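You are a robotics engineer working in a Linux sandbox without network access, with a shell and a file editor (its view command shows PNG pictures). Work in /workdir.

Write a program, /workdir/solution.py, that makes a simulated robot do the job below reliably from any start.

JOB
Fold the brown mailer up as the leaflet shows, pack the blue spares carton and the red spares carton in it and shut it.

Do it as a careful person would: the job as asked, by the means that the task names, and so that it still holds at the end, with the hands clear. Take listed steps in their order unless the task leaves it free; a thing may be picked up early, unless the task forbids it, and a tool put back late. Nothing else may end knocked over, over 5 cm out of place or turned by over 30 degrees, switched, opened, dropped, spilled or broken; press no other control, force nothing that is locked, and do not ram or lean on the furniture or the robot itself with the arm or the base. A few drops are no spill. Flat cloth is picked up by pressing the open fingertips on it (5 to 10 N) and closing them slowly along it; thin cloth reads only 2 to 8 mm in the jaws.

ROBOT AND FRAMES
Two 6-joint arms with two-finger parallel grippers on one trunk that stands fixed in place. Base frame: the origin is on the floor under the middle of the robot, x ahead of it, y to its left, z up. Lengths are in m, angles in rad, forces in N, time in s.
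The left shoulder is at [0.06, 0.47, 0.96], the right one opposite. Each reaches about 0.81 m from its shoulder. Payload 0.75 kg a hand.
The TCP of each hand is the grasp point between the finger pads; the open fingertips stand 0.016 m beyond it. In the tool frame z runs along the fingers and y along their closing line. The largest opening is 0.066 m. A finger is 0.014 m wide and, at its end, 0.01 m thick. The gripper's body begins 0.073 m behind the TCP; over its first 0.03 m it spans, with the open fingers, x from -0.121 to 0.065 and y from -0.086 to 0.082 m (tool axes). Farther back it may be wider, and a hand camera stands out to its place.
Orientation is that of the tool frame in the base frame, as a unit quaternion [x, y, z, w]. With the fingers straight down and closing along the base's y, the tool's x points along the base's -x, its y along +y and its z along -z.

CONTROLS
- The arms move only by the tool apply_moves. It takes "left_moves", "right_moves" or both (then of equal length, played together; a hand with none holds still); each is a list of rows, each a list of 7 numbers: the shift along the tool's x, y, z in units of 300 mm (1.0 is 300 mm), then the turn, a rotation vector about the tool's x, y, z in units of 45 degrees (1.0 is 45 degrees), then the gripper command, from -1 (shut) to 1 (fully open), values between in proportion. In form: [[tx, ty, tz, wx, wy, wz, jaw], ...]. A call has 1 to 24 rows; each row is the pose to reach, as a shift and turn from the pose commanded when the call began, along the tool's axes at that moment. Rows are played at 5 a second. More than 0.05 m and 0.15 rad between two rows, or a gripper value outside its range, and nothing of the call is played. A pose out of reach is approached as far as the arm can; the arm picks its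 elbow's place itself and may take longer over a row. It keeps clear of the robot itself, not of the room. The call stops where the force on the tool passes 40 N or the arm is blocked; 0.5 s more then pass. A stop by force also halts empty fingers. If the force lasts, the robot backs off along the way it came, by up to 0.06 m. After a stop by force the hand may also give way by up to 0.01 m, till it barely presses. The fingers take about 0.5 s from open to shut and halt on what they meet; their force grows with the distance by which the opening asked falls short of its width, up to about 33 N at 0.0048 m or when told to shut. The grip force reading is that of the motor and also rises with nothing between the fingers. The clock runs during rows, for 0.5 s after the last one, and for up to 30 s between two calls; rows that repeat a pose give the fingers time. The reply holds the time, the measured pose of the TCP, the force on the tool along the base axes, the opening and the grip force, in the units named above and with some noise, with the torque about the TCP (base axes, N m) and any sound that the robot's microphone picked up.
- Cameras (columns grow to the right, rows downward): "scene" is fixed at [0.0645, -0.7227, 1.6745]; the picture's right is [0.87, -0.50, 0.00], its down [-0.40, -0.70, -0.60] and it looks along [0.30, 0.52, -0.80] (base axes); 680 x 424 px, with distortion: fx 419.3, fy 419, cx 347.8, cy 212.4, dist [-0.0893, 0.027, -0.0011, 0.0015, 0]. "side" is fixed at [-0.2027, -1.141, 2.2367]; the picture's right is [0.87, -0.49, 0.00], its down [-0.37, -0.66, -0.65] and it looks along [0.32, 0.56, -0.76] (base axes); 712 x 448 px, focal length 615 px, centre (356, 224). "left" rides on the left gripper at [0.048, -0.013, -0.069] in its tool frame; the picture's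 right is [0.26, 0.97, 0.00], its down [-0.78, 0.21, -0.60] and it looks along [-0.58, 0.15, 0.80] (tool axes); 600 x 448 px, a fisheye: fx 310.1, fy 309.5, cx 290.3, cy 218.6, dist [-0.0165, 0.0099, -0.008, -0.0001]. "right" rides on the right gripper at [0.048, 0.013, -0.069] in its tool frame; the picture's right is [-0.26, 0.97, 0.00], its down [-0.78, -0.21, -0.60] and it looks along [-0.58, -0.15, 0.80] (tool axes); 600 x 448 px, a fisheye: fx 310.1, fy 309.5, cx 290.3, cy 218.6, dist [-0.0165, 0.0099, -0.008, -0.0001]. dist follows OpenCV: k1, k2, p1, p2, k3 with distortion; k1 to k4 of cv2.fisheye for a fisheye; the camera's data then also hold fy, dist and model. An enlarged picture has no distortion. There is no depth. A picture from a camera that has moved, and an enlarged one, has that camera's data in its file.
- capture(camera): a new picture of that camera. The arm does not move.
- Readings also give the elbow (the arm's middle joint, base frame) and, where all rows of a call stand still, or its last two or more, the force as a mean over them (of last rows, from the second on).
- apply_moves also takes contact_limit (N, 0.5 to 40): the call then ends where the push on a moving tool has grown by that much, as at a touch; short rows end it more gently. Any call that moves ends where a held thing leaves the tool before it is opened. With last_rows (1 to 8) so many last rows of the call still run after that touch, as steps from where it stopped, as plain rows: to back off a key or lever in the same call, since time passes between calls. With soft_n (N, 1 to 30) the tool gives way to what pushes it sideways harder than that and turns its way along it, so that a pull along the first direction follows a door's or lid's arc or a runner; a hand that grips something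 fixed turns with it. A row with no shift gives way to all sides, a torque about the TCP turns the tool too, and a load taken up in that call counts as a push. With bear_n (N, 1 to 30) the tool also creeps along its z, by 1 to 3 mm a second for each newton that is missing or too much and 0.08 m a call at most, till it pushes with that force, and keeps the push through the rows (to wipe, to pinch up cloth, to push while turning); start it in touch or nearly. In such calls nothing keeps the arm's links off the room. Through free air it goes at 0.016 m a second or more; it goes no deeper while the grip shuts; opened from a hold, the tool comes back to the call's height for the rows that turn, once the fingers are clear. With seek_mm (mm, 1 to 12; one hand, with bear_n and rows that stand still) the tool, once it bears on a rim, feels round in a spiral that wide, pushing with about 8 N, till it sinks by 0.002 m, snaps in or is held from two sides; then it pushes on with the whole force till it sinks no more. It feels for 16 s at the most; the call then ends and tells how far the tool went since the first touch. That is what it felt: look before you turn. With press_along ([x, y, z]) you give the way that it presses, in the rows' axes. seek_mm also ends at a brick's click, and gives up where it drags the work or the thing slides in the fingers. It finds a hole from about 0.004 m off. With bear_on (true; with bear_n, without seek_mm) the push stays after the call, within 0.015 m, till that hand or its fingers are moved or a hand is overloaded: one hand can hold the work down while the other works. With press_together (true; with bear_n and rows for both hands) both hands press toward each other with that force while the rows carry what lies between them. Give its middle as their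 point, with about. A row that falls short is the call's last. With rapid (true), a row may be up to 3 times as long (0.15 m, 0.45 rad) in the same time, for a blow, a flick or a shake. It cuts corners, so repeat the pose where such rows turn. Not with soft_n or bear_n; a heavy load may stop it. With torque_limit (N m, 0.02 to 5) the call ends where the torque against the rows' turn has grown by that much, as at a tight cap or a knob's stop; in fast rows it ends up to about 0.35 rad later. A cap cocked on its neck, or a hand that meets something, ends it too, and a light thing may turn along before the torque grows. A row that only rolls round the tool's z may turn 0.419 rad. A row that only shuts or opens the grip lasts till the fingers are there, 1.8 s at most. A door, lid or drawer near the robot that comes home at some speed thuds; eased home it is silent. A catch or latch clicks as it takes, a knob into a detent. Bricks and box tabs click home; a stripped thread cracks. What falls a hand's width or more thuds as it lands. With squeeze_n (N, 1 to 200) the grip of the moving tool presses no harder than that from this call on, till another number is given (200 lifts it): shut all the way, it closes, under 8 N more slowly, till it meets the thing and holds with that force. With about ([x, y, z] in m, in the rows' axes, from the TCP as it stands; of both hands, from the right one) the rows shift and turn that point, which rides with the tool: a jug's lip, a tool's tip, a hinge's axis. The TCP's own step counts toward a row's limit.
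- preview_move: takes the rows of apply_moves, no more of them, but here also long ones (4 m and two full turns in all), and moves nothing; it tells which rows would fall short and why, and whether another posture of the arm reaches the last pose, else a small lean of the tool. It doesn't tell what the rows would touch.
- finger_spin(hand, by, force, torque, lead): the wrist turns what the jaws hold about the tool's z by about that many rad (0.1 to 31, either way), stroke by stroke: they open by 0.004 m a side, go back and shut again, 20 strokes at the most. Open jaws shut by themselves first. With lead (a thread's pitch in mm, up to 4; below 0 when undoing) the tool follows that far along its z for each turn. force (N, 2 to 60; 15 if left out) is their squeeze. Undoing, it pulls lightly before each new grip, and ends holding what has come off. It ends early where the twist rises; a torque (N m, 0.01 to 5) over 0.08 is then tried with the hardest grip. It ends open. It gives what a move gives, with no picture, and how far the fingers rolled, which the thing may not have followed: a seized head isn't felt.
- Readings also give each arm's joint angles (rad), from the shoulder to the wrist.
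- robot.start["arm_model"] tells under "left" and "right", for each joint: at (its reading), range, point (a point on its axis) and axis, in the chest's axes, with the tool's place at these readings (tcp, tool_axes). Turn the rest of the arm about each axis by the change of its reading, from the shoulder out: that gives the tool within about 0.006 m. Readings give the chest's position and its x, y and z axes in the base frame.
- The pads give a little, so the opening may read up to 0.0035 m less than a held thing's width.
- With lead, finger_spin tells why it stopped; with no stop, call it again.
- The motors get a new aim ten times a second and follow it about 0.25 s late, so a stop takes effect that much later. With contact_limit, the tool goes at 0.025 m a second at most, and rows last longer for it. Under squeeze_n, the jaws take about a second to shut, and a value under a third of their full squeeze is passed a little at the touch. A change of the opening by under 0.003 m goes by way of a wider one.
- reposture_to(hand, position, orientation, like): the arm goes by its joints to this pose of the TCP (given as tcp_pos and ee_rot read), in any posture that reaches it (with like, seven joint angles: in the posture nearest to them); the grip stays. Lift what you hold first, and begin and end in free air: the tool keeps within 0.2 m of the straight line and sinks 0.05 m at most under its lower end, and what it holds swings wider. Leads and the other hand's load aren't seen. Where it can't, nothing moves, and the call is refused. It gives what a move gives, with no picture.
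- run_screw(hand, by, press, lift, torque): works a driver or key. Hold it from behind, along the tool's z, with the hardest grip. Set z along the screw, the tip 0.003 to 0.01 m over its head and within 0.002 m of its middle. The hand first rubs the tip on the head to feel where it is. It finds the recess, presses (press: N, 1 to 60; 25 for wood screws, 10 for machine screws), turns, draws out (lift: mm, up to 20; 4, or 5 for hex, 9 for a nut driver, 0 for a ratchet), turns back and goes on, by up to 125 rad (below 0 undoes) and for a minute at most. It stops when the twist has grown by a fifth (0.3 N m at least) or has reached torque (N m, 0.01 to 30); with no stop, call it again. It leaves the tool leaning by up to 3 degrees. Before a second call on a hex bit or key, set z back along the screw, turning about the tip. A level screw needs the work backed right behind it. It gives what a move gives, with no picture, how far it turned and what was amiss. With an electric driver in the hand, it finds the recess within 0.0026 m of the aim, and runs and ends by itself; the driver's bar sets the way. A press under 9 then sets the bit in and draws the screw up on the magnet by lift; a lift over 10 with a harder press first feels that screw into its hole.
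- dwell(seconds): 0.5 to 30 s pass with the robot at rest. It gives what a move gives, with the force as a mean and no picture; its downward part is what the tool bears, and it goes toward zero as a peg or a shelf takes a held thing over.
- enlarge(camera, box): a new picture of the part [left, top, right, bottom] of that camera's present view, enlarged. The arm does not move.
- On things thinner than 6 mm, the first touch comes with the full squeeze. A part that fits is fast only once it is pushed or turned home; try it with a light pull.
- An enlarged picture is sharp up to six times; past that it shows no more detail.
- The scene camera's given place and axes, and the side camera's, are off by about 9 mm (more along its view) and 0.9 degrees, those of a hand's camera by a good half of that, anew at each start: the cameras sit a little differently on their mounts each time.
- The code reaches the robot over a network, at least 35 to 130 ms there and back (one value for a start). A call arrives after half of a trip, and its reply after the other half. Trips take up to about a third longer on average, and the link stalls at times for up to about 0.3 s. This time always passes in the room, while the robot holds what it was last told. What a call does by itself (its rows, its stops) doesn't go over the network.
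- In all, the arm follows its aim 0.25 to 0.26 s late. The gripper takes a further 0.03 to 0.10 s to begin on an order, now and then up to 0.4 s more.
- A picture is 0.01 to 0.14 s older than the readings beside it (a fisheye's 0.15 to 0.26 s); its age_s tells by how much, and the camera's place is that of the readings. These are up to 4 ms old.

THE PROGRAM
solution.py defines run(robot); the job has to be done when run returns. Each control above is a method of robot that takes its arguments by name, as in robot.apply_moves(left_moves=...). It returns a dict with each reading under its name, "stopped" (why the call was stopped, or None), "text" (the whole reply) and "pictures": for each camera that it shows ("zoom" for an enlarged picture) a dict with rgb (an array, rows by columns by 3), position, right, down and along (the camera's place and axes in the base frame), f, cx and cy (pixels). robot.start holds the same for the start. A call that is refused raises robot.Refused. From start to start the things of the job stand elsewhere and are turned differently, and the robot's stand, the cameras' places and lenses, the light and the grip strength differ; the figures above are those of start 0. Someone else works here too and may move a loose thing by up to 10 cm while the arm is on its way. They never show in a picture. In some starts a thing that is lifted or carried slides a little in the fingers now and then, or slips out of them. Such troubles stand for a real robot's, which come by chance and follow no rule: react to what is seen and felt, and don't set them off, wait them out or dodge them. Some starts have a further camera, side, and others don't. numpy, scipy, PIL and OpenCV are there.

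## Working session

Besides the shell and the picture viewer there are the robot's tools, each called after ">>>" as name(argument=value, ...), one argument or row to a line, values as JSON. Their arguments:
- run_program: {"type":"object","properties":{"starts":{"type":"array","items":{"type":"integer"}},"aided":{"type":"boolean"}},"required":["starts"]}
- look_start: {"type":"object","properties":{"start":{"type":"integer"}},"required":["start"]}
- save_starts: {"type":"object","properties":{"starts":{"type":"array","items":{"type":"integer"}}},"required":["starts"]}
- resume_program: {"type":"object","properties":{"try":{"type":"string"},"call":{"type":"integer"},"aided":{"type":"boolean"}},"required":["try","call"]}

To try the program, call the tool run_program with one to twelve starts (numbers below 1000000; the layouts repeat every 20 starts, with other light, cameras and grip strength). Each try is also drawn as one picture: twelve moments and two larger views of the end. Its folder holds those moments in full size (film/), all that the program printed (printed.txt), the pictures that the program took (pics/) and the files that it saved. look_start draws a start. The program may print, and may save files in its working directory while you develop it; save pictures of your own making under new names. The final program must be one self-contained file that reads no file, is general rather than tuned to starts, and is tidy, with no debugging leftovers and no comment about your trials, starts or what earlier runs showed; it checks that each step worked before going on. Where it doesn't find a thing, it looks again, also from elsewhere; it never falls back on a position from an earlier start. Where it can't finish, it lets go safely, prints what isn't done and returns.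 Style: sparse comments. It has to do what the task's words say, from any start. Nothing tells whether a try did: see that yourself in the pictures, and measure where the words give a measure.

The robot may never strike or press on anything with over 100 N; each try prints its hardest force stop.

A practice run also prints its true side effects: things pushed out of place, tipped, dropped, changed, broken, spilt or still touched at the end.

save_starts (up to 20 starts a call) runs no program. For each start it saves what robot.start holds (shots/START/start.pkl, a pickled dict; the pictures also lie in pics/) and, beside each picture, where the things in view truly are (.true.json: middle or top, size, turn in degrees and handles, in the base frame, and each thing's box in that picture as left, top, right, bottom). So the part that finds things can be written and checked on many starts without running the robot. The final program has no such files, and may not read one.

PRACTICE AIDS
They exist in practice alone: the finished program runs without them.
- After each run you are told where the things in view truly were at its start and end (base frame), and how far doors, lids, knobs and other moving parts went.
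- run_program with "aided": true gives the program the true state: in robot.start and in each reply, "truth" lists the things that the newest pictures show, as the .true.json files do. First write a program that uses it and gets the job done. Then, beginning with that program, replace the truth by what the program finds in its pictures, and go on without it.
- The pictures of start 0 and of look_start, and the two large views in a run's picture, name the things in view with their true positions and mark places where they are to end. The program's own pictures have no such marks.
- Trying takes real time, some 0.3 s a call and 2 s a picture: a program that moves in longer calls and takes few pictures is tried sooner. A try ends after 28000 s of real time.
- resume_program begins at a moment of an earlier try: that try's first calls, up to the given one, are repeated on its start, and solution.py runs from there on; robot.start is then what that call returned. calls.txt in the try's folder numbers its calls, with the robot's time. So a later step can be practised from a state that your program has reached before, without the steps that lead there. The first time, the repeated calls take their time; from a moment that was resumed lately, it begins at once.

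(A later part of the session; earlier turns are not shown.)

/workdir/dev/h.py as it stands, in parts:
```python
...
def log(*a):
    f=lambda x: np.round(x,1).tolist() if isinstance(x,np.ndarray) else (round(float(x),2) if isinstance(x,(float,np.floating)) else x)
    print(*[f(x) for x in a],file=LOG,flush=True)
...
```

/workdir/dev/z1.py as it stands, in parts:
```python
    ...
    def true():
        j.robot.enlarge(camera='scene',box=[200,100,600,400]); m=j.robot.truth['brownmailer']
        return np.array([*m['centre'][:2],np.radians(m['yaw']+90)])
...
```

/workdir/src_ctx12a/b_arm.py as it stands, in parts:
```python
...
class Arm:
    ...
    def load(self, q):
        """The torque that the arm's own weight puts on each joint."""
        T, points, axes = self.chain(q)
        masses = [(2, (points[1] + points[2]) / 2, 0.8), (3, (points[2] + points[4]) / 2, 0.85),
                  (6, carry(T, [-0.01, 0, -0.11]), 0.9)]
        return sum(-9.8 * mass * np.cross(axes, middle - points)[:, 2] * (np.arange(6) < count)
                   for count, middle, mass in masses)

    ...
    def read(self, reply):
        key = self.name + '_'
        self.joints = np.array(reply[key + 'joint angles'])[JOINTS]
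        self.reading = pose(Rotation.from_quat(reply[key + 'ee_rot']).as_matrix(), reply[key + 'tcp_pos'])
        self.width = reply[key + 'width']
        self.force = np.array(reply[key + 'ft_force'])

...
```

>>> run_program(
  starts=[434,414,412,415,419],
  aided=true,
)

```text
start 434: the program ran to its end; ended at 355 s after 176 calls; force stops 0; side effects: mailer right inner is still touched; picture: runs/073_start434/film.png
truly, at the start (base frame, m): brown mailer middle [0.394, 0.075, 0.741], turned 57.0 degrees; blue spares carton middle [0.564, -0.021, 0.748], turned 117.0 degrees; brown mailer inside top [0.39, 0.077, 0.743], turned 57.0 degrees; red spares carton middle [0.545, -0.152, 0.748], turned 12.0 degrees; brown mailer back wall middle [0.326, 0.119, 0.741], turned to -0.0 degrees (shut 90.0, open 0.0); brown mailer left inner wall middle [0.292, -0.081, 0.741], turned to 0.0 degrees (shut 90.0, open 0.0); brown mailer left wall top middle [0.309, -0.055, 0.741], turned to -0.0 degrees (shut 90.0, open 0.0); brown mailer lid middle [0.26, 0.162, 0.741], turned to -0.0 degrees (shut 90.0, open 0.0); brown mailer left front ear middle [0.399, -0.063, 0.741], turned to -0.0 degrees (shut 90.0, open 0.0); brown mailer left outer wall middle [0.327, -0.028, 0.741], turned to -0.0 degrees (shut 90.0, open 0.0); brown mailer right back ear middle [0.389, 0.212, 0.741], turned to 0.0 degrees (shut 90.0, open 0.0); brown mailer left back ear middle [0.266, 0.024, 0.741], turned to 0.0 degrees (shut 90.0, open 0.0); brown mailer right lid wing middle [0.316, 0.248, 0.741], turned to 0.0 degrees (shut 90.0, open 0.0); brown mailer left lid wing middle [0.204, 0.076, 0.741], turned to 0.0 degrees (shut 90.0, open 0.0); brown mailer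 right outer wall middle [0.461, 0.177, 0.741], turned to -0.0 degrees (shut 90.0, open 0.0); brown mailer front wall middle [0.461, 0.031, 0.741], turned to 0.0 degrees (shut 90.0, open 0.0)
truly, at the end (base frame, m): brown mailer middle [0.379, 0.129, 0.742], turned -65.0 degrees; blue spares carton middle [0.598, -0.093, 0.748], turned 116.0 degrees; brown mailer inside top [0.382, 0.131, 0.743], turned -65.0 degrees; red spares carton middle [0.545, -0.152, 0.748], turned 12.0 degrees; brown mailer right inner wall middle [0.458, -0.04, 0.741], turned to 0.5 degrees (shut 90.0, open 0.0); brown mailer right wall top middle [0.444, -0.011, 0.741], turned to 0.1 degrees (shut 90.0, open 0.0); brown mailer right outer wall middle [0.431, 0.018, 0.742], turned to -0.8 degrees (shut 90.0, open 0.0); brown mailer right back ear middle [0.476, 0.051, 0.77], turned to -1.7 degrees (shut 90.0, open 0.0); brown mailer right front ear middle [0.373, 0.004, 0.769], turned to -14.3 degrees (shut 90.0, open 0.0); brown mailer left lid wing middle [0.392, 0.25, 0.849], turned to 0.3 degrees (shut 90.0, open 0.0); brown mailer right lid wing middle [0.479, 0.063, 0.85], turned to 0.3 degrees (shut 90.0, open 0.0); brown mailer left inner wall middle [0.3, 0.298, 0.742], turned to 0.1 degrees (shut 90.0, open 0.0); brown mailer left back ear middle [0.381, 0.255, 0.769], turned to -1.7 degrees (shut 90.0, open 0.0); brown mailer left wall top middle [0.313, 0.27, 0.742], turned to -0.1 degrees (shut 90.0, open 0.0); brown mailer left front ear middle [0.279, 0.206, 0.769], turned to -14.3 degrees (shut 90.0, open 0.0); brown mailer front wall middle [0.331, 0.107, 0.77], turned to 87.3 degrees (shut 90.0, open 0.0)
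truly, parts that move: brown mailer back wall turns from 90 (shut) to 0 (open) degrees: -0 at the start, -0 to 143.2 on the way, 83.6 at the end; brown mailer left inner wall turns from 90 (shut) to 0 (open) degrees: 0 at the start, 0 to 0.2 on the way, 0.1 at the end; brown mailer left wall top turns from 90 (shut) to 0 (open) degrees: -0 at the start, -0.1 to -0 on the way, -0.1 at the end; brown mailer lid turns from 90 (shut) to 0 (open) degrees: -0 at the start, -0.1 to 13 on the way, 0.4 at the end; brown mailer left front ear turns from 90 (shut) to 0 (open) degrees: -0 at the start, -30.3 to 0.5 on the way, -14.3 at the end; brown mailer left outer wall turns from 90 (shut) to 0 (open) degrees: -0 at the start, -0.1 to 0.8 on the way, 0.1 at the end; brown mailer right back ear turns from 90 (shut) to 0 (open) degrees: 0 at the start, -14.7 to 0.4 on the way, -1.7 at the end; brown mailer left back ear turns from 90 (shut) to 0 (open) degrees: 0 at the start, -14.7 to 0.3 on the way, -1.7 at the end

start 414: the program ran to its end; ended at 329 s after 167 calls; force stops 0; side effects: mailer right inner is still touched; picture: runs/073_start414/film.png
truly, at the start (base frame, m): brown mailer middle [0.394, 0.075, 0.741], turned 57.0 degrees; blue spares carton middle [0.564, -0.021, 0.748], turned 117.0 degrees; brown mailer inside top [0.39, 0.077, 0.743], turned 57.0 degrees; red spares carton middle [0.545, -0.152, 0.748], turned 12.0 degrees; brown mailer right back ear middle [0.389, 0.212, 0.741], turned to 0.0 degrees (shut 90.0, open 0.0); brown mailer back wall middle [0.326, 0.119, 0.741], turned to -0.0 degrees (shut 90.0, open 0.0); brown mailer right lid wing middle [0.316, 0.248, 0.741], turned to 0.0 degrees (shut 90.0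, open 0.0); brown mailer right outer wall middle [0.46, 0.178, 0.741], turned to -0.0 degrees (shut 90.0, open 0.0); brown mailer right wall top middle [0.478, 0.205, 0.741], turned to -0.0 degrees (shut 90.0, open 0.0); brown mailer lid middle [0.26, 0.162, 0.741], turned to -0.0 degrees (shut 90.0, open 0.0); brown mailer right inner wall middle [0.495, 0.231, 0.741], turned to -0.0 degrees (shut 90.0, open 0.0); brown mailer right front ear middle [0.521, 0.126, 0.741], turned to -0.0 degrees (shut 90.0, open 0.0); brown mailer front wall middle [0.461, 0.031, 0.741], turned to 0.0 degrees (shut 90.0, open 0.0); brown mailer tuck flap middle [0.197, 0.203, 0.741], turned to -0.0 degrees (shut 90.0, open 0.0); brown mailer left back ear middle [0.266, 0.024, 0.741], turned to 0.0 degrees (shut 90.0, open 0.0); wing jig middle [0.539, -0.67, 0.763], turned -90.0 degrees
truly, at the end (base frame, m): brown mailer middle [0.381, 0.127, 0.742], turned -66.0 degrees; blue spares carton middle [0.596, -0.092, 0.748], turned 117.0 degrees; brown mailer inside top [0.385, 0.128, 0.743], turned -66.0 degrees; red spares carton middle [0.545, -0.152, 0.748], turned 12.0 degrees; brown mailer right inner wall middle [0.457, -0.044, 0.741], turned to 0.5 degrees (shut 90.0, open 0.0); brown mailer right wall top middle [0.445, -0.015, 0.741], turned to 0.1 degrees (shut 90.0, open 0.0); brown mailer right outer wall middle [0.431, 0.015, 0.742], turned to -0.8 degrees (shut 90.0, open 0.0); brown mailer right back ear middle [0.479, 0.047, 0.769], turned to -5.2 degrees (shut 90.0, open 0.0); brown mailer right front ear middle [0.374, 0.001, 0.769], turned to -14.3 degrees (shut 90.0, open 0.0); brown mailer right lid wing middle [0.48, 0.058, 0.85], turned to 0.3 degrees (shut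 90.0, open 0.0); brown mailer left lid wing middle [0.396, 0.246, 0.849], turned to 0.3 degrees (shut 90.0, open 0.0); brown mailer left inner wall middle [0.305, 0.297, 0.742], turned to 0.1 degrees (shut 90.0, open 0.0); brown mailer left back ear middle [0.387, 0.252, 0.769], turned to -5.2 degrees (shut 90.0, open 0.0); brown mailer left front ear middle [0.282, 0.205, 0.769], turned to -14.3 degrees (shut 90.0, open 0.0); brown mailer left wall top middle [0.318, 0.268, 0.742], turned to 0.6 degrees (shut 90.0, open 0.0); brown mailer back wall middle [0.431, 0.149, 0.771], turned to 84.1 degrees (shut 90.0, open 0.0)
truly, parts that move: brown mailer right back ear turns from 90 (shut) to 0 (open) degrees: 0 at the start, -17.2 to 0.2 on the way, -5.2 at the end; brown mailer back wall turns from 90 (shut) to 0 (open) degrees: -0 at the start, -0 to 144 on the way, 84.1 at the end; brown mailer right lid wing turns from 90 (shut) to 0 (open) degrees: 0 at the start, 0 to 0.3 on the way, 0.3 at the end; brown mailer right outer wall turns from 90 (shut) to 0 (open) degrees: -0 at the start, -0.8 to 0.8 on the way, -0.8 at the end; brown mailer right wall top turns from 90 (shut) to 0 (open) degrees: -0 at the start, -0.4 to 0.1 on the way, 0.1 at the end; brown mailer lid turns from 90 (shut) to 0 (open) degrees: -0 at the start, -0 to 12.7 on the way, 0.5 at the end; brown mailer right inner wall turns from 90 (shut) to 0 (open) degrees: -0 at the start, -0 to 0.5 on the way, 0.5 at the end; brown mailer right front ear turns from 90 (shut) to 0 (open) degrees: -0 at the start, -30.5 to 1.1 on the way, -14.3 at the end

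start 412: the program ran to its end; ended at 290 s after 148 calls; force stops 0; side effects: mailer right inner is still touched; picture: runs/073_start412/film.png
truly, at the start (base frame, m): brown mailer middle [0.404, 0.206, 0.741], turned -94.0 degrees; blue spares carton middle [0.524, -0.104, 0.748], turned -101.0 degrees; brown mailer inside top [0.408, 0.206, 0.743], turned -94.0 degrees; red spares carton middle [0.569, 0.0, 0.748], turned 134.0 degrees; wing jig middle [0.539, -0.62, 0.763], turned -90.0 degrees; brown mailer front wall middle [0.324, 0.212, 0.741], turned to 0.0 degrees (shut 90.0, open 0.0); brown mailer left front ear middle [0.333, 0.324, 0.741], turned to -0.0 degrees (shut 90.0, open 0.0); brown mailer left outer wall middle [0.413, 0.329, 0.741], turned to -0.0 degrees (shut 90.0, open 0.0); brown mailer right front ear middle [0.317, 0.1, 0.741], turned to -0.0 degrees (shut 90.0, open 0.0); brown mailer back wall middle [0.485, 0.201, 0.741], turned to -0.0 degrees (shut 90.0, open 0.0); brown mailer left wall top middle [0.415, 0.361, 0.741], turned to -0.0 degrees (shut 90.0, open 0.0); brown mailer right outer wall middle [0.395, 0.084, 0.741], turned to -0.0 degrees (shut 90.0, open 0.0); brown mailer left back ear middle [0.491, 0.313, 0.741], turned to 0.0 degrees (shut 90.0, open 0.0); brown mailer left inner wall middle [0.418, 0.392, 0.741], turned to -0.0 degrees (shut 90.0, open 0.0); brown mailer right wall top middle [0.393, 0.052, 0.741], turned to -0.0 degrees (shut 90.0, open 0.0); brown mailer right back ear middle [0.475, 0.089, 0.741], turned to 0.0 degrees (shut 90.0, open 0.0)
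truly, at the end (base frame, m): brown mailer middle [0.38, 0.129, 0.742], turned -67.0 degrees; blue spares carton middle [0.524, -0.104, 0.748], turned -101.0 degrees; brown mailer inside top [0.384, 0.131, 0.743], turned -67.0 degrees; red spares carton middle [0.597, -0.077, 0.748], turned 131.0 degrees; brown mailer right inner wall middle [0.452, -0.043, 0.741], turned to 0.6 degrees (shut 90.0, open 0.0); brown mailer right wall top middle [0.44, -0.014, 0.741], turned to 0.1 degrees (shut 90.0, open 0.0); brown mailer right outer wall middle [0.428, 0.016, 0.742], turned to -0.8 degrees (shut 90.0, open 0.0); brown mailer right back ear middle [0.476, 0.048, 0.769], turned to -7.1 degrees (shut 90.0, open 0.0); brown mailer right front ear middle [0.37, 0.004, 0.769], turned to -12.9 degrees (shut 90.0, open 0.0); brown mailer right lid wing middle [0.474, 0.057, 0.85], turned to 0.0 degrees (shut 90.0, open 0.0); brown mailer left lid wing middle [0.395, 0.247, 0.849], turned to 0.0 degrees (shut 90.0, open 0.0); brown mailer left inner wall middle [0.309, 0.301, 0.742], turned to 0.2 degrees (shut 90.0, open 0.0); brown mailer left front ear middle [0.284, 0.21, 0.769], turned to -12.9 degrees (shut 90.0, open 0.0); brown mailer front wall middle [0.331, 0.109, 0.77], turned to 86.9 degrees (shut 90.0, open 0.0); brown mailer left wall top middle [0.321, 0.272, 0.742], turned to -0.2 degrees (shut 90.0, open 0.0); brown mailer back wall middle [0.43, 0.15, 0.771], turned to 85.0 degrees (shut 90.0, open 0.0)
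truly, parts that move: brown mailer front wall turns from 90 (shut) to 0 (open) degrees: 0 at the start, 0 to 146.9 on the way, 86.9 at the end; brown mailer left front ear turns from 90 (shut) to 0 (open) degrees: -0 at the start, -27.9 to 0.1 on the way, -12.9 at the end; brown mailer left outer wall turns from 90 (shut) to 0 (open) degrees: -0 at the start, -0 to 0.8 on the way, 0.2 at the end; brown mailer right front ear turns from 90 (shut) to 0 (open) degrees: -0 at the start, -27.9 to -0 on the way, -12.9 at the end; brown mailer back wall turns from 90 (shut) to 0 (open) degrees: -0 at the start, -0 to 144.9 on the way, 85 at the end; brown mailer left wall top turns from 90 (shut) to 0 (open) degrees: -0 at the start, -0.2 to -0 on the way, -0.2 at the end; brown mailer right outer wall turns from 90 (shut) to 0 (open) degrees: -0 at the start, -0.9 to 0.9 on the way, -0.8 at the end; brown mailer left back ear turns from 90 (shut) to 0 (open) degrees: 0 at the start, -19.4 to 0 on the way, -7.1 at the end

start 415: the program ran to its end; ended at 320 s after 159 calls; force stops 0; side effects: mailer right inner is still touched; picture: runs/073_start415/film.png
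truly, at the start (base frame, m): brown mailer middle [0.354, 0.132, 0.741], turned -119.0 degrees; blue spares carton middle [0.46, -0.1, 0.748], turned -68.0 degrees; brown mailer inside top [0.357, 0.13, 0.743], turned -119.0 degrees; red spares carton middle [0.611, -0.092, 0.748], turned -158.0 degrees; wing jig middle [0.539, -0.57, 0.763], turned -90.0 degrees; brown mailer front wall middle [0.283, 0.171, 0.741], turned to 0.0 degrees (shut 90.0, open 0.0); brown mailer left front ear middle [0.338, 0.269, 0.741], turned to -0.0 degrees (shut 90.0, open 0.0); brown mailer right front ear middle [0.23, 0.071, 0.741], turned to -0.0 degrees (shut 90.0, open 0.0); brown mailer left outer wall middle [0.412, 0.24, 0.741], turned to -0.0 degrees (shut 90.0, open 0.0); brown mailer back wall middle [0.424, 0.093, 0.741], turned to -0.0 degrees (shut 90.0, open 0.0); brown mailer right outer wall middle [0.295, 0.025, 0.741], turned to -0.0 degrees (shut 90.0, open 0.0); brown mailer left wall top middle [0.428, 0.268, 0.741], turned to -0.0 degrees (shut 90.0, open 0.0); brown mailer right wall top middle [0.279, -0.004, 0.741], turned to -0.0 degrees (shut 90.0, open 0.0); brown mailer left back ear middle [0.477, 0.193, 0.741], turned to 0.0 degrees (shut 90.0, open 0.0); brown mailer right back ear middle [0.369, -0.004, 0.741], turned to 0.0 degrees (shut 90.0, open 0.0); brown mailer left inner wall middle [0.443, 0.296, 0.741], turned to -0.0 degrees (shut 90.0, open 0.0)
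truly, at the end (base frame, m): brown mailer middle [0.373, 0.133, 0.742], turned -66.0 degrees; blue spares carton middle [0.527, -0.102, 0.748], turned -69.0 degrees; brown mailer inside top [0.377, 0.135, 0.743], turned -66.0 degrees; red spares carton middle [0.611, -0.092, 0.748], turned -158.0 degrees; brown mailer right inner wall middle [0.449, -0.037, 0.741], turned to 0.6 degrees (shut 90.0, open 0.0); brown mailer right wall top middle [0.436, -0.008, 0.741], turned to 0.1 degrees (shut 90.0, open 0.0); brown mailer right outer wall middle [0.423, 0.021, 0.742], turned to -0.9 degrees (shut 90.0, open 0.0); brown mailer right back ear middle [0.47, 0.053, 0.77], turned to -1.8 degrees (shut 90.0, open 0.0); brown mailer right front ear middle [0.366, 0.007, 0.77], turned to -13.0 degrees (shut 90.0, open 0.0); brown mailer right lid wing middle [0.473, 0.065, 0.85], turned to 0.1 degrees (shut 90.0, open 0.0); brown mailer left lid wing middle [0.389, 0.253, 0.849], turned to 0.0 degrees (shut 90.0, open 0.0); brown mailer left inner wall middle [0.297, 0.303, 0.742], turned to 0.1 degrees (shut 90.0, open 0.0); brown mailer left back ear middle [0.378, 0.258, 0.769], turned to -1.8 degrees (shut 90.0, open 0.0); brown mailer front wall middle [0.325, 0.111, 0.771], turned to 87.0 degrees (shut 90.0, open 0.0); brown mailer left front ear middle [0.275, 0.212, 0.769], turned to -13.0 degrees (shut 90.0, open 0.0); brown mailer back wall middle [0.423, 0.155, 0.771], turned to 83.6 degrees (shut 90.0, open 0.0)
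truly, parts that move: brown mailer front wall turns from 90 (shut) to 0 (open) degrees: 0 at the start, 0 to 146.9 on the way, 87 at the end; brown mailer left front ear turns from 90 (shut) to 0 (open) degrees: -0 at the start, -27.9 to 0.1 on the way, -13 at the end; brown mailer right front ear turns from 90 (shut) to 0 (open) degrees: -0 at the start, -27.9 to 0.1 on the way, -13 at the end; brown mailer left outer wall turns from 90 (shut) to 0 (open) degrees: -0 at the start, -0 to 0.8 on the way, 0.2 at the end; brown mailer back wall turns from 90 (shut) to 0 (open) degrees: -0 at the start, -0 to 143.3 on the way, 83.6 at the end; brown mailer right outer wall turns from 90 (shut) to 0 (open) degrees: -0 at the start, -0.9 to 0.7 on the way, -0.9 at the end; brown mailer left wall top turns from 90 (shut) to 0 (open) degrees: -0 at the start, -0.2 to -0 on the way, -0.2 at the end; brown mailer right wall top turns from 90 (shut) to 0 (open) degrees: -0 at the start, -0.5 to 0.1 on the way, 0.1 at the end

start 419: the program ran to its end; ended at 274 s after 135 calls; force stops 0; side effects: mailer right inner is still touched; picture: runs/073_start419/film.png
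truly, at the start (base frame, m): brown mailer middle [0.351, 0.015, 0.741], turned -65.0 degrees; blue spares carton middle [0.625, -0.107, 0.748], turned 157.0 degrees; brown mailer inside top [0.354, 0.017, 0.743], turned -65.0 degrees; red spares carton middle [0.524, -0.143, 0.748], turned -38.0 degrees; brown mailer left outer wall middle [0.3, 0.126, 0.741], turned to -0.0 degrees (shut 90.0, open 0.0); brown mailer left back ear middle [0.376, 0.15, 0.741], turned to 0.0 degrees (shut 90.0, open 0.0); brown mailer back wall middle [0.424, 0.049, 0.741], turned to -0.0 degrees (shut 90.0, open 0.0); brown mailer left wall top middle [0.286, 0.156, 0.741], turned to -0.0 degrees (shut 90.0, open 0.0); brown mailer left front ear middle [0.232, 0.084, 0.741], turned to -0.0 degrees (shut 90.0, open 0.0); brown mailer front wall middle [0.278, -0.018, 0.741], turned to 0.0 degrees (shut 90.0, open 0.0); brown mailer left inner wall middle [0.273, 0.184, 0.741], turned to -0.0 degrees (shut 90.0, open 0.0); brown mailer left lid wing middle [0.453, 0.175, 0.741], turned to 0.0 degrees (shut 90.0, open 0.0); brown mailer lid middle [0.496, 0.082, 0.741], turned to -0.0 degrees (shut 90.0, open 0.0); brown mailer right back ear middle [0.47, -0.054, 0.741], turned to 0.0 degrees (shut 90.0, open 0.0); brown mailer right outer wall middle [0.402, -0.096, 0.741], turned to -0.0 degrees (shut 90.0, open 0.0); wing jig middle [0.539, -0.67, 0.763], turned -90.0 degrees
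truly, at the end (base frame, m): brown mailer middle [0.378, 0.127, 0.742], turned -66.0 degrees; blue spares carton middle [0.625, -0.107, 0.748], turned 157.0 degrees; brown mailer inside top [0.382, 0.129, 0.743], turned -66.0 degrees; red spares carton middle [0.524, -0.143, 0.748], turned -38.0 degrees; brown mailer right inner wall middle [0.454, -0.043, 0.741], turned to 0.5 degrees (shut 90.0, open 0.0); brown mailer right wall top middle [0.441, -0.014, 0.741], turned to 0.0 degrees (shut 90.0, open 0.0); brown mailer right outer wall middle [0.428, 0.015, 0.742], turned to -0.7 degrees (shut 90.0, open 0.0); brown mailer right back ear middle [0.476, 0.048, 0.769], turned to -7.6 degrees (shut 90.0, open 0.0); brown mailer right front ear middle [0.37, 0.001, 0.769], turned to -14.7 degrees (shut 90.0, open 0.0); brown mailer right lid wing middle [0.474, 0.057, 0.85], turned to 0.1 degrees (shut 90.0, open 0.0); brown mailer left lid wing middle [0.39, 0.245, 0.849], turned to 0.0 degrees (shut 90.0, open 0.0); brown mailer left inner wall middle [0.302, 0.297, 0.742], turned to 0.0 degrees (shut 90.0, open 0.0); brown mailer left front ear middle [0.279, 0.205, 0.769], turned to -14.7 degrees (shut 90.0, open 0.0); brown mailer back wall middle [0.427, 0.149, 0.771], turned to 85.2 degrees (shut 90.0, open 0.0); brown mailer left back ear middle [0.384, 0.253, 0.769], turned to -7.6 degrees (shut 90.0, open 0.0); brown mailer front wall middle [0.33, 0.106, 0.77], turned to 87.4 degrees (shut 90.0, open 0.0)
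truly, parts that move: brown mailer left outer wall turns from 90 (shut) to 0 (open) degrees: -0 at the start, -0 to 1 on the way, 0.2 at the end; brown mailer left back ear turns from 90 (shut) to 0 (open) degrees: 0 at the start, -20.1 to 0.1 on the way, -7.6 at the end; brown mailer back wall turns from 90 (shut) to 0 (open) degrees: -0 at the start, -0 to 145.1 on the way, 85.2 at the end; brown mailer left wall top turns from 90 (shut) to 0 (open) degrees: -0 at the start, -0.2 to 0.3 on the way, 0.3 at the end; brown mailer left front ear turns from 90 (shut) to 0 (open) degrees: -0 at the start, -31 to 0.1 on the way, -14.7 at the end; brown mailer front wall turns from 90 (shut) to 0 (open) degrees: 0 at the start, 0 to 147.7 on the way, 87.4 at the end; brown mailer left inner wall turns from 90 (shut) to 0 (open) degrees: -0 at the start, -0 to 0.1 on the way, 0 at the end; brown mailer left lid wing turns from 90 (shut) to 0 (open) degrees: 0 at the start, 0 to 0.1 on the way, 0 at the end
```

```bash
cd /workdir; for s in 434 414 412 415 419; do echo $s; sed -n '/== raise_back/,$p' runs/073_start$s/log.txt | grep -E ' k[0-9]|fold back|##' | sed -E 's/ w [0-9.]+ g [0-9.]+//; s/ (l|r)(FE|BE|O|I|Tp|W)=-?[0-9]+//g' | cut -c1-150; done; for s in 434 414 412 415 419; do grep -B1 '^      F' runs/073_start$s/log.txt | grep -v '^--' | paste - - | sed -E 's/ e \[.*      F/ F/' | cut -c1-120; done
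```

```text
434
## o045 150 OK 0.97 at [383, 128, 23] moved [0, 1, 0]  err 1 3 -0 B=22 F=88
   w046 k0 l [214.5, -0.7, 115.8] e [3.3, 0.9, 2.5] B=37 F=88 Lid=3  | box err -1 3 1.0 tilt 0
   w047 k3 l [163.7, -0.1, 148.2] e [0.8, 0.7, 2.2] B=51 F=88 Lid=7 T=2  | box err -1 2 1.0 tilt 0
   w048 k6 l [111.5, -1.8, 167.9] e [-1.6, -1.0, 0.4] B=66 F=88 Lid=9  | box err -1 2 1.0 tilt 0
   w049 k9 l [66.6, -2.9, 167.4] e [-0.9, -1.0, 1.3] B=80 F=88 Lid=9  | box err -1 2 1.0 tilt 0
   w050 k12 l [37.6, -4.0, 136.2] e [0.3, -1.1, 4.4] B=93 F=87 Lid=9  | box err -1 2 1.0 tilt 0
   w051 k15 l [25.4, -4.8, 84.4] e [-0.6, -0.8, 0.0] B=108 F=87 Lid=6  | box err -1 2 1.0 tilt 0
   w052 k18 l [23.8, -7.5, 40.5] e [-7.6, -2.8, -0.2] B=130 F=87  | box err -1 2 1.0 tilt 0
   w053 k21 l [20.9, -7.0, 35.9] e [-1.1, -1.6, 2.7] B=136 F=87  | box err -1 2 1.0 tilt 0
   w054 k24 l [18.6, -6.7, 33.6] e [3.6, -0.9, 9.7] B=140 F=87  | box err -1 2 1.0 tilt 0
   w055 fold back l [17.0, -6.9, 32.1] e [1.9, -1.2, 8.2] B=143 F=87  | box err -2 2 1.0 tilt 0
## o056 176 OK 0.87 at [378, 126, 25] moved [-5, -2, 2]  err 1 3 0 B=83 F=88
414
## o041 141 OK 0.96 at [385, 125, 22] moved [0, 1, 0]  err 1 3 1 B=22 F=88
   w042 k0 l [210.6, -5.0, 122.1] e [-0.0, -3.3, 8.1] B=39 F=87 Lid=3  | box err -1 3 0.8 tilt 1
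   w043 k3 l [163.3, -1.5, 146.8] e [1.1, -0.7, 0.4] B=51 F=87 Lid=6 T=2  | box err -1 2 0.8 tilt 0
   w044 k6 l [111.7, -1.3, 167.7] e [-0.5, -0.5, -0.1] B=66 F=87 Lid=9  | box err -2 2 0.8 tilt 0
   w045 k9 l [66.7, -2.9, 166.0] e [0.0, -0.9, -0.3] B=81 F=87 Lid=9  | box err -2 2 0.8 tilt 0
   w046 k12 l [37.7, -4.3, 136.2] e [1.3, -1.3, 3.5] B=93 F=87 Lid=8  | box err -2 2 0.8 tilt 0
   w047 k15 l [25.3, -4.7, 85.3] e [-0.1, -0.6, -0.0] B=108 F=87 Lid=6  | box err -2 2 0.8 tilt 0
   w048 k18 l [24.4, -7.9, 42.6] e [-7.2, -3.2, 1.8] B=128 F=87  | box err -2 2 0.8 tilt 0
   w049 k21 l [20.5, -7.1, 36.4] e [-1.7, -1.7, 2.9] B=136 F=87  | box err -2 2 0.8 tilt 0
   w050 k24 l [17.9, -7.0, 33.9] e [2.9, -1.3, 10.0] B=141 F=87  | box err -2 2 0.8 tilt 0
   w051 fold back l [16.2, -7.2, 32.2] e [1.1, -1.4, 8.3] B=144 F=87  | box err -2 2 1.8 tilt 0
## o052 167 OK 0.89 at [380, 123, 24] moved [-5, -2, 1]  err 1 4 0 B=84 F=88
412
## o031 122 OK 0.97 at [386, 129, 382] moved [0, -1, 0]  err -4 1 0 B=23 F=87
   w032 k0 l [206.9, -1.8, 120.1] e [0.5, -0.2, 2.5] B=39 F=87 Lid=6  | box err -4 1 0.2 tilt 0
   w033 k3 l [156.9, -1.6, 151.6] e [-0.6, -0.8, 2.6] B=52 F=87 Lid=10 T=2  | box err -4 1 0.2 tilt 0
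   w034 k6 l [105.3, -1.4, 169.2] e [0.0, -0.6, 0.6] B=68 F=87 Lid=11  | box err -4 1 0.2 tilt 0
   w035 k9 l [61.5, -3.0, 166.2] e [-1.2, -0.8, 0.6] B=82 F=87 Lid=11  | box err -4 1 0.2 tilt 0
   w036 k12 l [33.2, -4.2, 132.2] e [-1.2, -1.0, 3.2] B=95 F=87 Lid=11  | box err -4 1 0.2 tilt 0
   w037 k15 l [22.2, -5.9, 82.4] e [-3.0, -1.7, 0.7] B=112 F=87 Lid=8  | box err -4 1 0.2 tilt 0
   w038 k18 l [21.1, -8.3, 41.1] e [-9.8, -3.5, 0.8] B=134 F=87 Lid=3  | box err -4 1 0.2 tilt 0
   w039 k21 l [20.2, -8.4, 37.7] e [-1.4, -3.0, 5.0] B=138 F=87 Lid=3  | box err -4 1 0.2 tilt 0
   w040 k24 l [17.6, -8.5, 35.6] e [2.6, -2.8, 11.7] B=142 F=87 Lid=3  | box err -4 1 0.2 tilt 0
   w041 fold back l [15.9, -8.5, 33.5] e [0.9, -2.7, 9.6] B=145 F=87 Lid=3  | box err -4 1 0.2 tilt 0
## o042 148 OK 0.90 at [384, 128, 382] moved [-2, -1, 1]  err -4 1 1 B=85 F=87
415
## o035 133 OK 0.96 at [384, 130, 383] moved [0, 0, 0]  err -8 4 -0 B=22 F=88
   w036 k0 l [214.6, -1.3, 117.4] e [3.0, 0.4, 4.3] B=38 F=87 Lid=3  | box err -8 4 -0.2 tilt 0
   w037 k3 l [166.1, -0.9, 148.1] e [2.9, -0.1, 2.3] B=51 F=87 Lid=6 T=2  | box err -8 4 -0.2 tilt 0
   w038 k6 l [113.6, -0.3, 168.0] e [0.3, 0.5, 0.4] B=66 F=87 Lid=9  | box err -8 4 -0.2 tilt 0
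   w039 k9 l [67.8, -2.6, 166.1] e [0.3, -0.7, -0.2] B=81 F=87 Lid=9  | box err -8 4 -0.2 tilt 0
   w040 k12 l [35.9, -3.7, 135.0] e [-1.1, -0.8, 2.4] B=94 F=87 Lid=9  | box err -8 4 -0.2 tilt 0
   w041 k15 l [24.6, -3.2, 85.4] e [-1.1, 0.9, 0.0] B=109 F=87 Lid=6  | box err -8 4 -0.2 tilt 0
   w042 k18 l [23.6, -6.6, 41.0] e [-8.1, -1.9, 0.2] B=131 F=87  | box err -8 4 -0.2 tilt 0
   w043 k21 l [20.1, -6.4, 36.9] e [-2.1, -1.1, 3.5] B=136 F=87  | box err -9 4 -0.2 tilt 0
   w044 k24 l [17.6, -6.0, 34.5] e [2.6, -0.3, 10.6] B=141 F=87  | box err -9 4 -0.2 tilt 0
   w045 fold back l [15.9, -6.2, 32.7] e [0.9, -0.5, 8.8] B=143 F=87  | box err -9 3 -0.2 tilt 0
## o046 159 OK 0.85 at [381, 129, 384] moved [-3, -1, 1]  err -8 4 -0 B=84 F=87
419
## o027 109 OK 0.94 at [385, 125, 23] moved [1, 0, -1]  err -5 3 0 B=23 F=88 Lid=3
   w028 k0 l [207.0, -2.3, 117.7] e [-0.9, -0.7, 1.3] B=39 F=88 Lid=6  | box err -5 3 0.3 tilt 0
   w029 k3 l [159.0, -0.0, 150.4] e [-0.1, 0.8, 2.3] B=51 F=88 Lid=9 T=2  | box err -5 3 0.3 tilt 0
   w030 k6 l [107.5, -0.6, 167.9] e [-1.3, 0.2, -0.3] B=66 F=88 Lid=11  | box err -5 3 0.3 tilt 0
   w031 k9 l [63.6, -1.6, 165.9] e [0.2, 0.4, 0.2] B=81 F=88 Lid=11  | box err -5 3 0.3 tilt 0
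   w032 k12 l [34.3, -3.2, 132.7] e [-0.3, -0.1, 2.8] B=94 F=88 Lid=10  | box err -5 3 0.3 tilt 0
   w033 k15 l [21.3, -3.4, 83.9] e [-3.7, 0.8, 1.3] B=111 F=88 Lid=8  | box err -5 3 0.3 tilt 0
   w034 k18 l [19.7, -6.3, 40.9] e [-11.4, -1.5, 0.4] B=134 F=88 Lid=3  | box err -5 3 0.3 tilt 0
   w035 k21 l [18.6, -6.0, 37.5] e [-3.1, -0.6, 4.5] B=138 F=88 Lid=3  | box err -5 3 0.3 tilt 0
   w036 k24 l [17.2, -6.9, 35.1] e [2.2, -1.1, 11.2] B=142 F=88 Lid=3  | box err -5 3 0.3 tilt 0
   w037 fold back l [15.5, -6.5, 32.5] e [0.5, -0.7, 8.6] B=145 F=88 Lid=3  | box err -5 3 1.3 tilt 0
## o038 135 OK 0.87 at [383, 124, 23] moved [-3, -1, 1]  err -5 3 1 B=85 F=88
   w005 slid b[598 -93 748 116 t0] r[545 -152 748 12 t0] r [-263.2, 23.8, 19.9] F [3.0, -3.0, -1.0] [8.0, 3.0, 1.0]
   w010 slid b[598 -93 748 116 t0] r[545 -152 748 12 t0] r [-64.4, 80.8, 3.4] F [-9.0, -1.0, 15.0] [6.0, 7.0, -1.0]
   w014 slid b[598 -93 748 116 t0] r[545 -152 748 12 t0] r [-53.7, 87.7, 3.2] F [-11.0, -0.0, 16.0] [8.0, 11.0, 1.0]
   w018 slid b[598 -93 748 116 t0] r[545 -152 748 12 t0] r [11.7, 112.0, 3.6] F [-9.0, 2.0, 13.0] [-3.0, -9.0, 13.0]
   w022 slid b[598 -93 748 116 t0] r[545 -152 748 12 t0] r [-89.8, 77.7, 6.0] F [-15.0, 7.0, 10.0] [4.0, 5.0, 2.0]
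   w026 slid b[598 -93 748 116 t0] r[545 -152 748 12 t0] r [-77.9, -104.6, 5.3] F [4.0, -6.0, 2.0] [7.0, 7.0, 6.0]
   w030 slid b[598 -93 748 116 t0] r[545 -152 748 12 t0] r [-14.7, -169.7, 3.2] F [3.0, -3.0, 6.0] [8.0, 9.0, 4.0]
   w032 touch l [268.4, 39.6, 1.2] F [4.0, 3.0, -2.0] [-1.0, -5.0, 26.0]
   w033 stroke l [123.6, 39.1, 196.3] F [13.0, -4.0, 1.0] [-1.0, -4.0, 26.0]
   w038 slid b[598 -93 748 116 t0] r[545 -152 748 12 t0] r [17.1, -198.9, 2.7] F [-9.0, 6.0, 13.0] [-7.0, -5.0, 11.0]
   w040 touch r [-117.4, -44.3, 1.0] F [-7.0, 5.0, 26.0] [-14.0, -17.0, 6.0]
   w041 stroke r [-82.2, -47.0, 53.6] F [-2.0, 5.0, 27.0] [-12.0, -19.0, 2.0]
   w042 touch r [-67.7, -70.9, 13.4] F [-1.0, 2.0, 26.0] [-9.0, -10.0, 4.0]
   w043 stroke r [-1.2, -71.1, 29.2] F [-2.0, 4.0, 26.0] [-11.0, -15.0, 10.0]
   w055 fold back l [17.0, -6.9, 32.1] F [3.0, 3.0, 8.0] [-1.0, -2.0, 19.0]
   w005 slid b[596 -92 748 117 t0] r[545 -152 748 12 t0] r [-263.9, 23.6, 20.0] F [3.0, -4.0, -1.0] [6.0, 3.0, 0.0]
   w010 slid b[596 -92 748 117 t0] r[545 -152 748 12 t0] r [-64.0, 80.8, 3.2] F [-7.0, -2.0, 13.0] [4.0, 6.0, -0.0]
   w014 slid b[596 -92 748 117 t0] r[545 -152 748 12 t0] r [-53.5, 87.7, 3.5] F [-10.0, -0.0, 17.0] [7.0, 12.0, 1.0]
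   w018 slid b[596 -92 748 117 t0] r[545 -152 748 12 t0] r [11.9, 114.4, 3.7] F [-11.0, 2.0, 14.0] [-5.0, -16.0, 12.0]
   w022 slid b[596 -92 748 117 t0] r[545 -152 748 12 t0] r [-87.1, 79.8, 6.0] F [-16.0, 8.0, 9.0] [-0.0, -2.0, 3.0]
   w026 slid b[596 -92 748 117 t0] r[545 -152 748 12 t0] r [-71.9, -111.9, 5.5] F [4.0, -3.0, 3.0] [6.0, 8.0, 4.0]
   w028 touch l [269.8, 40.9, 1.0] F [13.0, -0.0, -4.0] [-0.0, -1.0, 27.0]
   w029 stroke l [123.0, 39.1, 196.2] F [13.0, -4.0, -0.0] [-0.0, -0.0, 26.0]
   w034 slid b[596 -92 748 117 t0] r[545 -152 748 12 t0] r [12.7, -195.3, 2.8] F [-10.0, 4.0, 16.0] [-6.0, -5.0, 12.0]
   w036 touch r [-116.8, -43.3, 1.0] F [-2.0, 4.0, 27.0] [-7.0, 0.0, 7.0]
   w037 stroke r [-83.1, -45.7, 53.4] F [-2.0, 4.0, 25.0] [-12.0, -17.0, 4.0]
   w038 touch r [-68.0, -67.7, 14.4] F [-1.0, 3.0, 26.0] [-3.0, 0.0, 4.0]
   w039 stroke r [-0.8, -69.0, 29.9] F [-2.0, 3.0, 25.0] [-10.0, -13.0, 9.0]
   w051 fold back l [16.2, -7.2, 32.2] F [4.0, 3.0, 8.0] [-2.0, -2.0, 19.0]
   w005 slid b[524 -104 748 -101 t0] r[597 -77 748 131 t0] r [222.5, -280.1, 22.7] F [1.0, -1.0, -1.0] [5.0, 2.0, 0.0]
   w010 slid b[524 -104 748 -101 t0] r[597 -77 748 131 t0] r [34.7, -240.6, 5.3] F [5.0, -2.0, -0.0] [7.0, 10.0, 2.0]
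   w014 slid b[524 -104 748 -101 t0] r[597 -77 748 131 t0] r [7.5, -198.5, 4.2] F [4.0, -0.0, 3.0] [9.0, 11.0, 0.0]
   w016 touch l [270.3, 41.8, 0.6] F [22.0, -4.0, -3.0] [-4.0, -9.0, 25.0]
   w017 stroke l [118.2, 35.7, 195.3] F [12.0, -6.0, -0.0] [-3.0, -6.0, 25.0]
   w018 touch l [264.8, 36.9, 34.7] F [11.0, -2.0, -4.0] [-1.0, -4.0, 24.0]
   w019 stroke l [125.2, 36.0, 179.3] F [13.0, -6.0, 0.0] [-1.0, -4.0, 25.0]
   w024 slid b[524 -104 748 -101 t0] r[597 -77 748 131 t0] r [23.5, -200.3, 4.0] F [-4.0, 6.0, 13.0] [-10.0, -9.0, 12.0]
   w026 touch r [-117.4, -43.1, 1.2] F [-5.0, 3.0, 26.0] [-11.0, -12.0, 6.0]
   w027 stroke r [-79.8, -48.3, 53.9] F [-2.0, 3.0, 27.0] [-8.0, -16.0, 2.0]
   w028 touch r [-69.6, -67.4, 10.5] F [1.0, 3.0, 24.0] [-4.0, -0.0, 3.0]
   w029 stroke r [-1.9, -68.8, 30.4] F [0.0, 2.0, 26.0] [-11.0, -13.0, 10.0]
   w041 fold back l [15.9, -8.5, 33.5] F [4.0, 2.0, 8.0] [-4.0, -4.0, 22.0]
   w006 slid b[460 -100 748 -68 t0] r[611 -92 748 -158 t0] r [106.2, -140.5, 3.3] F [4.0, -0.0, 2.0] [-10.0, -11.0, 14.0
   w011 slid b[526 -102 748 -69 t0] r[611 -92 748 -158 t0] r [174.3, -241.3, 17.9] F [0.0, -0.0, -3.0] [-4.0, -3.0, 6.0]
   w014 slid b[527 -102 748 -69 t0] r[611 -92 748 -158 t0] r [52.6, -173.0, 3.4] F [5.0, -2.0, 4.0] [-8.0, -9.0, 9.0]
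   w018 slid b[527 -102 748 -69 t0] r[611 -92 748 -158 t0] r [10.6, -181.3, 3.3] F [2.0, 1.0, 2.0] [-10.0, -10.0, 9.0]
   w020 touch l [269.8, 42.3, 0.4] F [20.0, -3.0, -4.0] [-4.0, -7.0, 27.0]
   w021 stroke l [123.9, 39.5, 196.3] F [12.0, -4.0, 0.0] [-3.0, -6.0, 27.0]
   w026 slid b[527 -102 748 -69 t0] r[611 -92 748 -158 t0] r [21.5, -198.7, 3.3] F [-6.0, 6.0, 9.0] [-5.0, -4.0, 12.0]
   w028 touch r [-114.2, -46.4, 1.0] F [-2.0, 2.0, 25.0] [-9.0, -8.0, 5.0]
   w029 stroke r [-70.5, -54.1, 51.1] F [-2.0, 2.0, 24.0] [4.0, 10.0, 0.0]
   w030 touch r [-116.9, -43.7, 0.9] F [-0.0, 2.0, 25.0] [-15.0, -18.0, 5.0]
   w031 stroke r [-82.6, -46.3, 53.5] F [-1.0, 1.0, 23.0] [-14.0, -20.0, 3.0]
   w032 touch r [-67.7, -69.5, 13.4] F [0.0, 0.0, 23.0] [-7.0, -8.0, 4.0]
   w033 stroke r [-1.8, -71.2, 29.4] F [0.0, 0.0, 24.0] [-11.0, -14.0, 10.0]
   w045 fold back l [15.9, -6.2, 32.7] F [3.0, 3.0, 7.0] [-4.0, -4.0, 20.0]
   w006 slid b[625 -107 748 157 t0] r[524 -143 748 -38 t0] r [34.8, -102.7, 3.5] F [1.0, -1.0, 1.0] [-8.0, -13.0, 12.0]
   w010 slid b[625 -107 748 157 t0] r[524 -143 748 -38 t0] r [6.8, -148.8, 3.5] F [2.0, -3.0, 3.0] [-8.0, -13.0, 12.0]
   w012 touch l [269.5, 41.6, 1.4] F [8.0, 1.0, -4.0] [-0.0, -3.0, 27.0]
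   w013 stroke l [117.6, 36.4, 196.1] F [12.0, -5.0, 1.0] [-2.0, -4.0, 26.0]
   w014 touch l [266.3, 38.0, 26.4] F [10.0, -2.0, -3.0] [-5.0, -11.0, 25.0]
   w015 stroke l [123.5, 36.3, 180.5] F [13.0, -6.0, -0.0] [-5.0, -10.0, 24.0]
   w020 slid b[625 -107 748 157 t0] r[524 -143 748 -38 t0] r [17.4, -191.7, 3.3] F [-9.0, 5.0, 15.0] [-8.0, -7.0, 12.0]
   w022 touch r [-117.4, -44.6, 0.3] F [-3.0, 3.0, 26.0] [-7.0, 1.0, 6.0]
   w023 stroke r [-82.7, -47.0, 53.3] F [-2.0, 2.0, 25.0] [-14.0, -20.0, 3.0]
   w024 touch r [-68.1, -68.9, 12.5] F [-2.0, 3.0, 25.0] [-12.0, -14.0, 5.0]
   w025 stroke r [-0.9, -70.0, 29.4] F [-0.0, 4.0, 24.0] [-11.0, -13.0, 10.0]
   w037 fold back l [15.5, -6.5, 32.5] F [3.0, 4.0, 10.0] [-0.0, -1.0, 19.0]
```

```bash
cd /workdir; cat > dev/first.py <<'E'
import sys,glob,json,re,numpy as np
def truth(s):
    T={}
    for f in glob.glob('/workdir/shots/%d/**/*.true.json'%s,recursive=True):
        d=json.load(open(f)); d=d if isinstance(d,list) else d.get('things',d)
        for t in d: T[t['name']]=t
    return T
for r in sys.argv[1:]:
  for d in sorted(glob.glob('/workdir/runs/%s_*'%r)):
    s=int(d.split('start')[1]); T=truth(s%20); L=open(d+'/log.txt').read(); out=[]
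    m=re.search(r'## o\d+ \d+ OK \S+ at \[(-?\d+), (-?\d+), (-?\d+)',L)
    if m: out.append(('box',np.round(np.array(list(map(float,m.groups()[:2])))-np.array(T['brown mailer']['centre'][:2])*1000).tolist()))
    for c in('blue','red'):
        m=re.search(r'c\d+ %s True +\[(\S+), (\S+),'%c,L)
        if m: out.append((c,np.round(np.array(list(map(float,m.groups())))-np.array(T[c+' spares carton']['centre'][:2])*1000).tolist()))
    if max(np.abs(v).max() for _,v in out)>14: print(s,out)
E
python3 dev/first.py 066 069 070 073; ls runs/070_start405; cat runs/070_start405/printed.txt
```

```text
c002.pkl
c003.pkl
c004.pkl
c004.png
c006.pkl
c006.png
c008.pkl
c009.pkl
c012.pkl
c013.pkl
c022.pkl
c023.pkl
c037.pkl
c038.pkl
c059.pkl
c060.pkl
c078.pkl
c079.pkl
c081.pkl
c081.png
c084.pkl
c084.png
c086.pkl
c086.png
c089.pkl
c089.png
calls.txt
ck_lock_left.pkl
ck_lock_right.pkl
ck_pack.pkl
ck_raise_back.pkl
ck_raise_front.pkl
ck_shut.pkl
ck_square_ends.pkl
ck_start_back.pkl
ck_turn_in_ears.pkl
ck_turn_in_wing.pkl
film
film.png
log.txt
o001.pkl
o001l.png
o001r.png
o007.pkl
o007l.png
o007r.png
o011.pkl
o011l.png
o011r.png
o015.pkl
o015l.png
o015r.png
o016.pkl
o016l.png
o018.pkl
o018l.png
o020.pkl
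o020l.png
o021.pkl
o021l.png
o021r.png
o025.pkl
o025l.png
o025r.png
o026.pkl
o026r.png
o028.pkl
o028r.png
o030.pkl
o030r.png
o032.pkl
o032r.png
o033.pkl
o033l.png
o035.pkl
o035l.png
o036.pkl
o036l.png
o036r.png
o039.pkl
o039l.png
o039r.png
o040.pkl
o040l.png
o043.pkl
o043l.png
o046.pkl
o046l.png
o047.pkl
o047r.png
o050.pkl
o050r.png
o053.pkl
o053r.png
o055.pkl
o055r.png
o057.pkl
o057r.png
o058.pkl
o058l.png
o058r.png
o061.pkl
o061l.png
o061r.png
o062.pkl
o062r.png
o064.pkl
o064r.png
o069.pkl
o069l.png
o069r.png
o070.pkl
o070l.png
o072.pkl
o072l.png
o077.pkl
o077l.png
o077r.png
o080.pkl
o080l.png
o080r.png
o085.pkl
o085l.png
o085r.png
o090.pkl
o090l.png
o090r.png
o091.pkl
o091l.png
o091r.png
o092.pkl
o092l.png
o095.pkl
o095l.png
o096.pkl
o096l.png
o096r.png
o097.pkl
o097r.png
o100.pkl
o100l.png
o103.pkl
o103l.png
o106.pkl
o106l.png
o106r.png
pics
printed.txt
solution.py
w001.png
w005.png
w007.png
w010.png
w011.png
w014.png
w015.png
w016.png
w017.png
w018.png
w019.png
w020.png
w021.png
w024.png
w025.png
w026.png
w027.png
w028.png
w029.png
w030.png
w031.png
w032.png
w033.png
w034.png
w035.png
w036.png
w039.png
w040.png
w041.png
w042.png
w043.png
w044.png
w045.png
w046.png
w047.png
w048.png
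w049.png
w050.png
w051.png
w052.png
w053.png
w054.png
w055.png
w056.png
w057.png
w058.png
w061.png
w062.png
w063.png
w064.png
w065.png
w066.png
w067.png
w068.png
w069.png
w070.png
w071.png
w072.png
w073.png
w074.png
w075.png
w076.png
w077.png
w080.png
w082.png
w083.png
w085.png
w087.png
w088.png
w090.png
w091.png
w092.png
w093.png
w094.png
w095.png
w096.png
w097.png
w098.png
w099.png
w100.png
w101.png
w102.png
w103.png
w104.png
w105.png
w106.png
```

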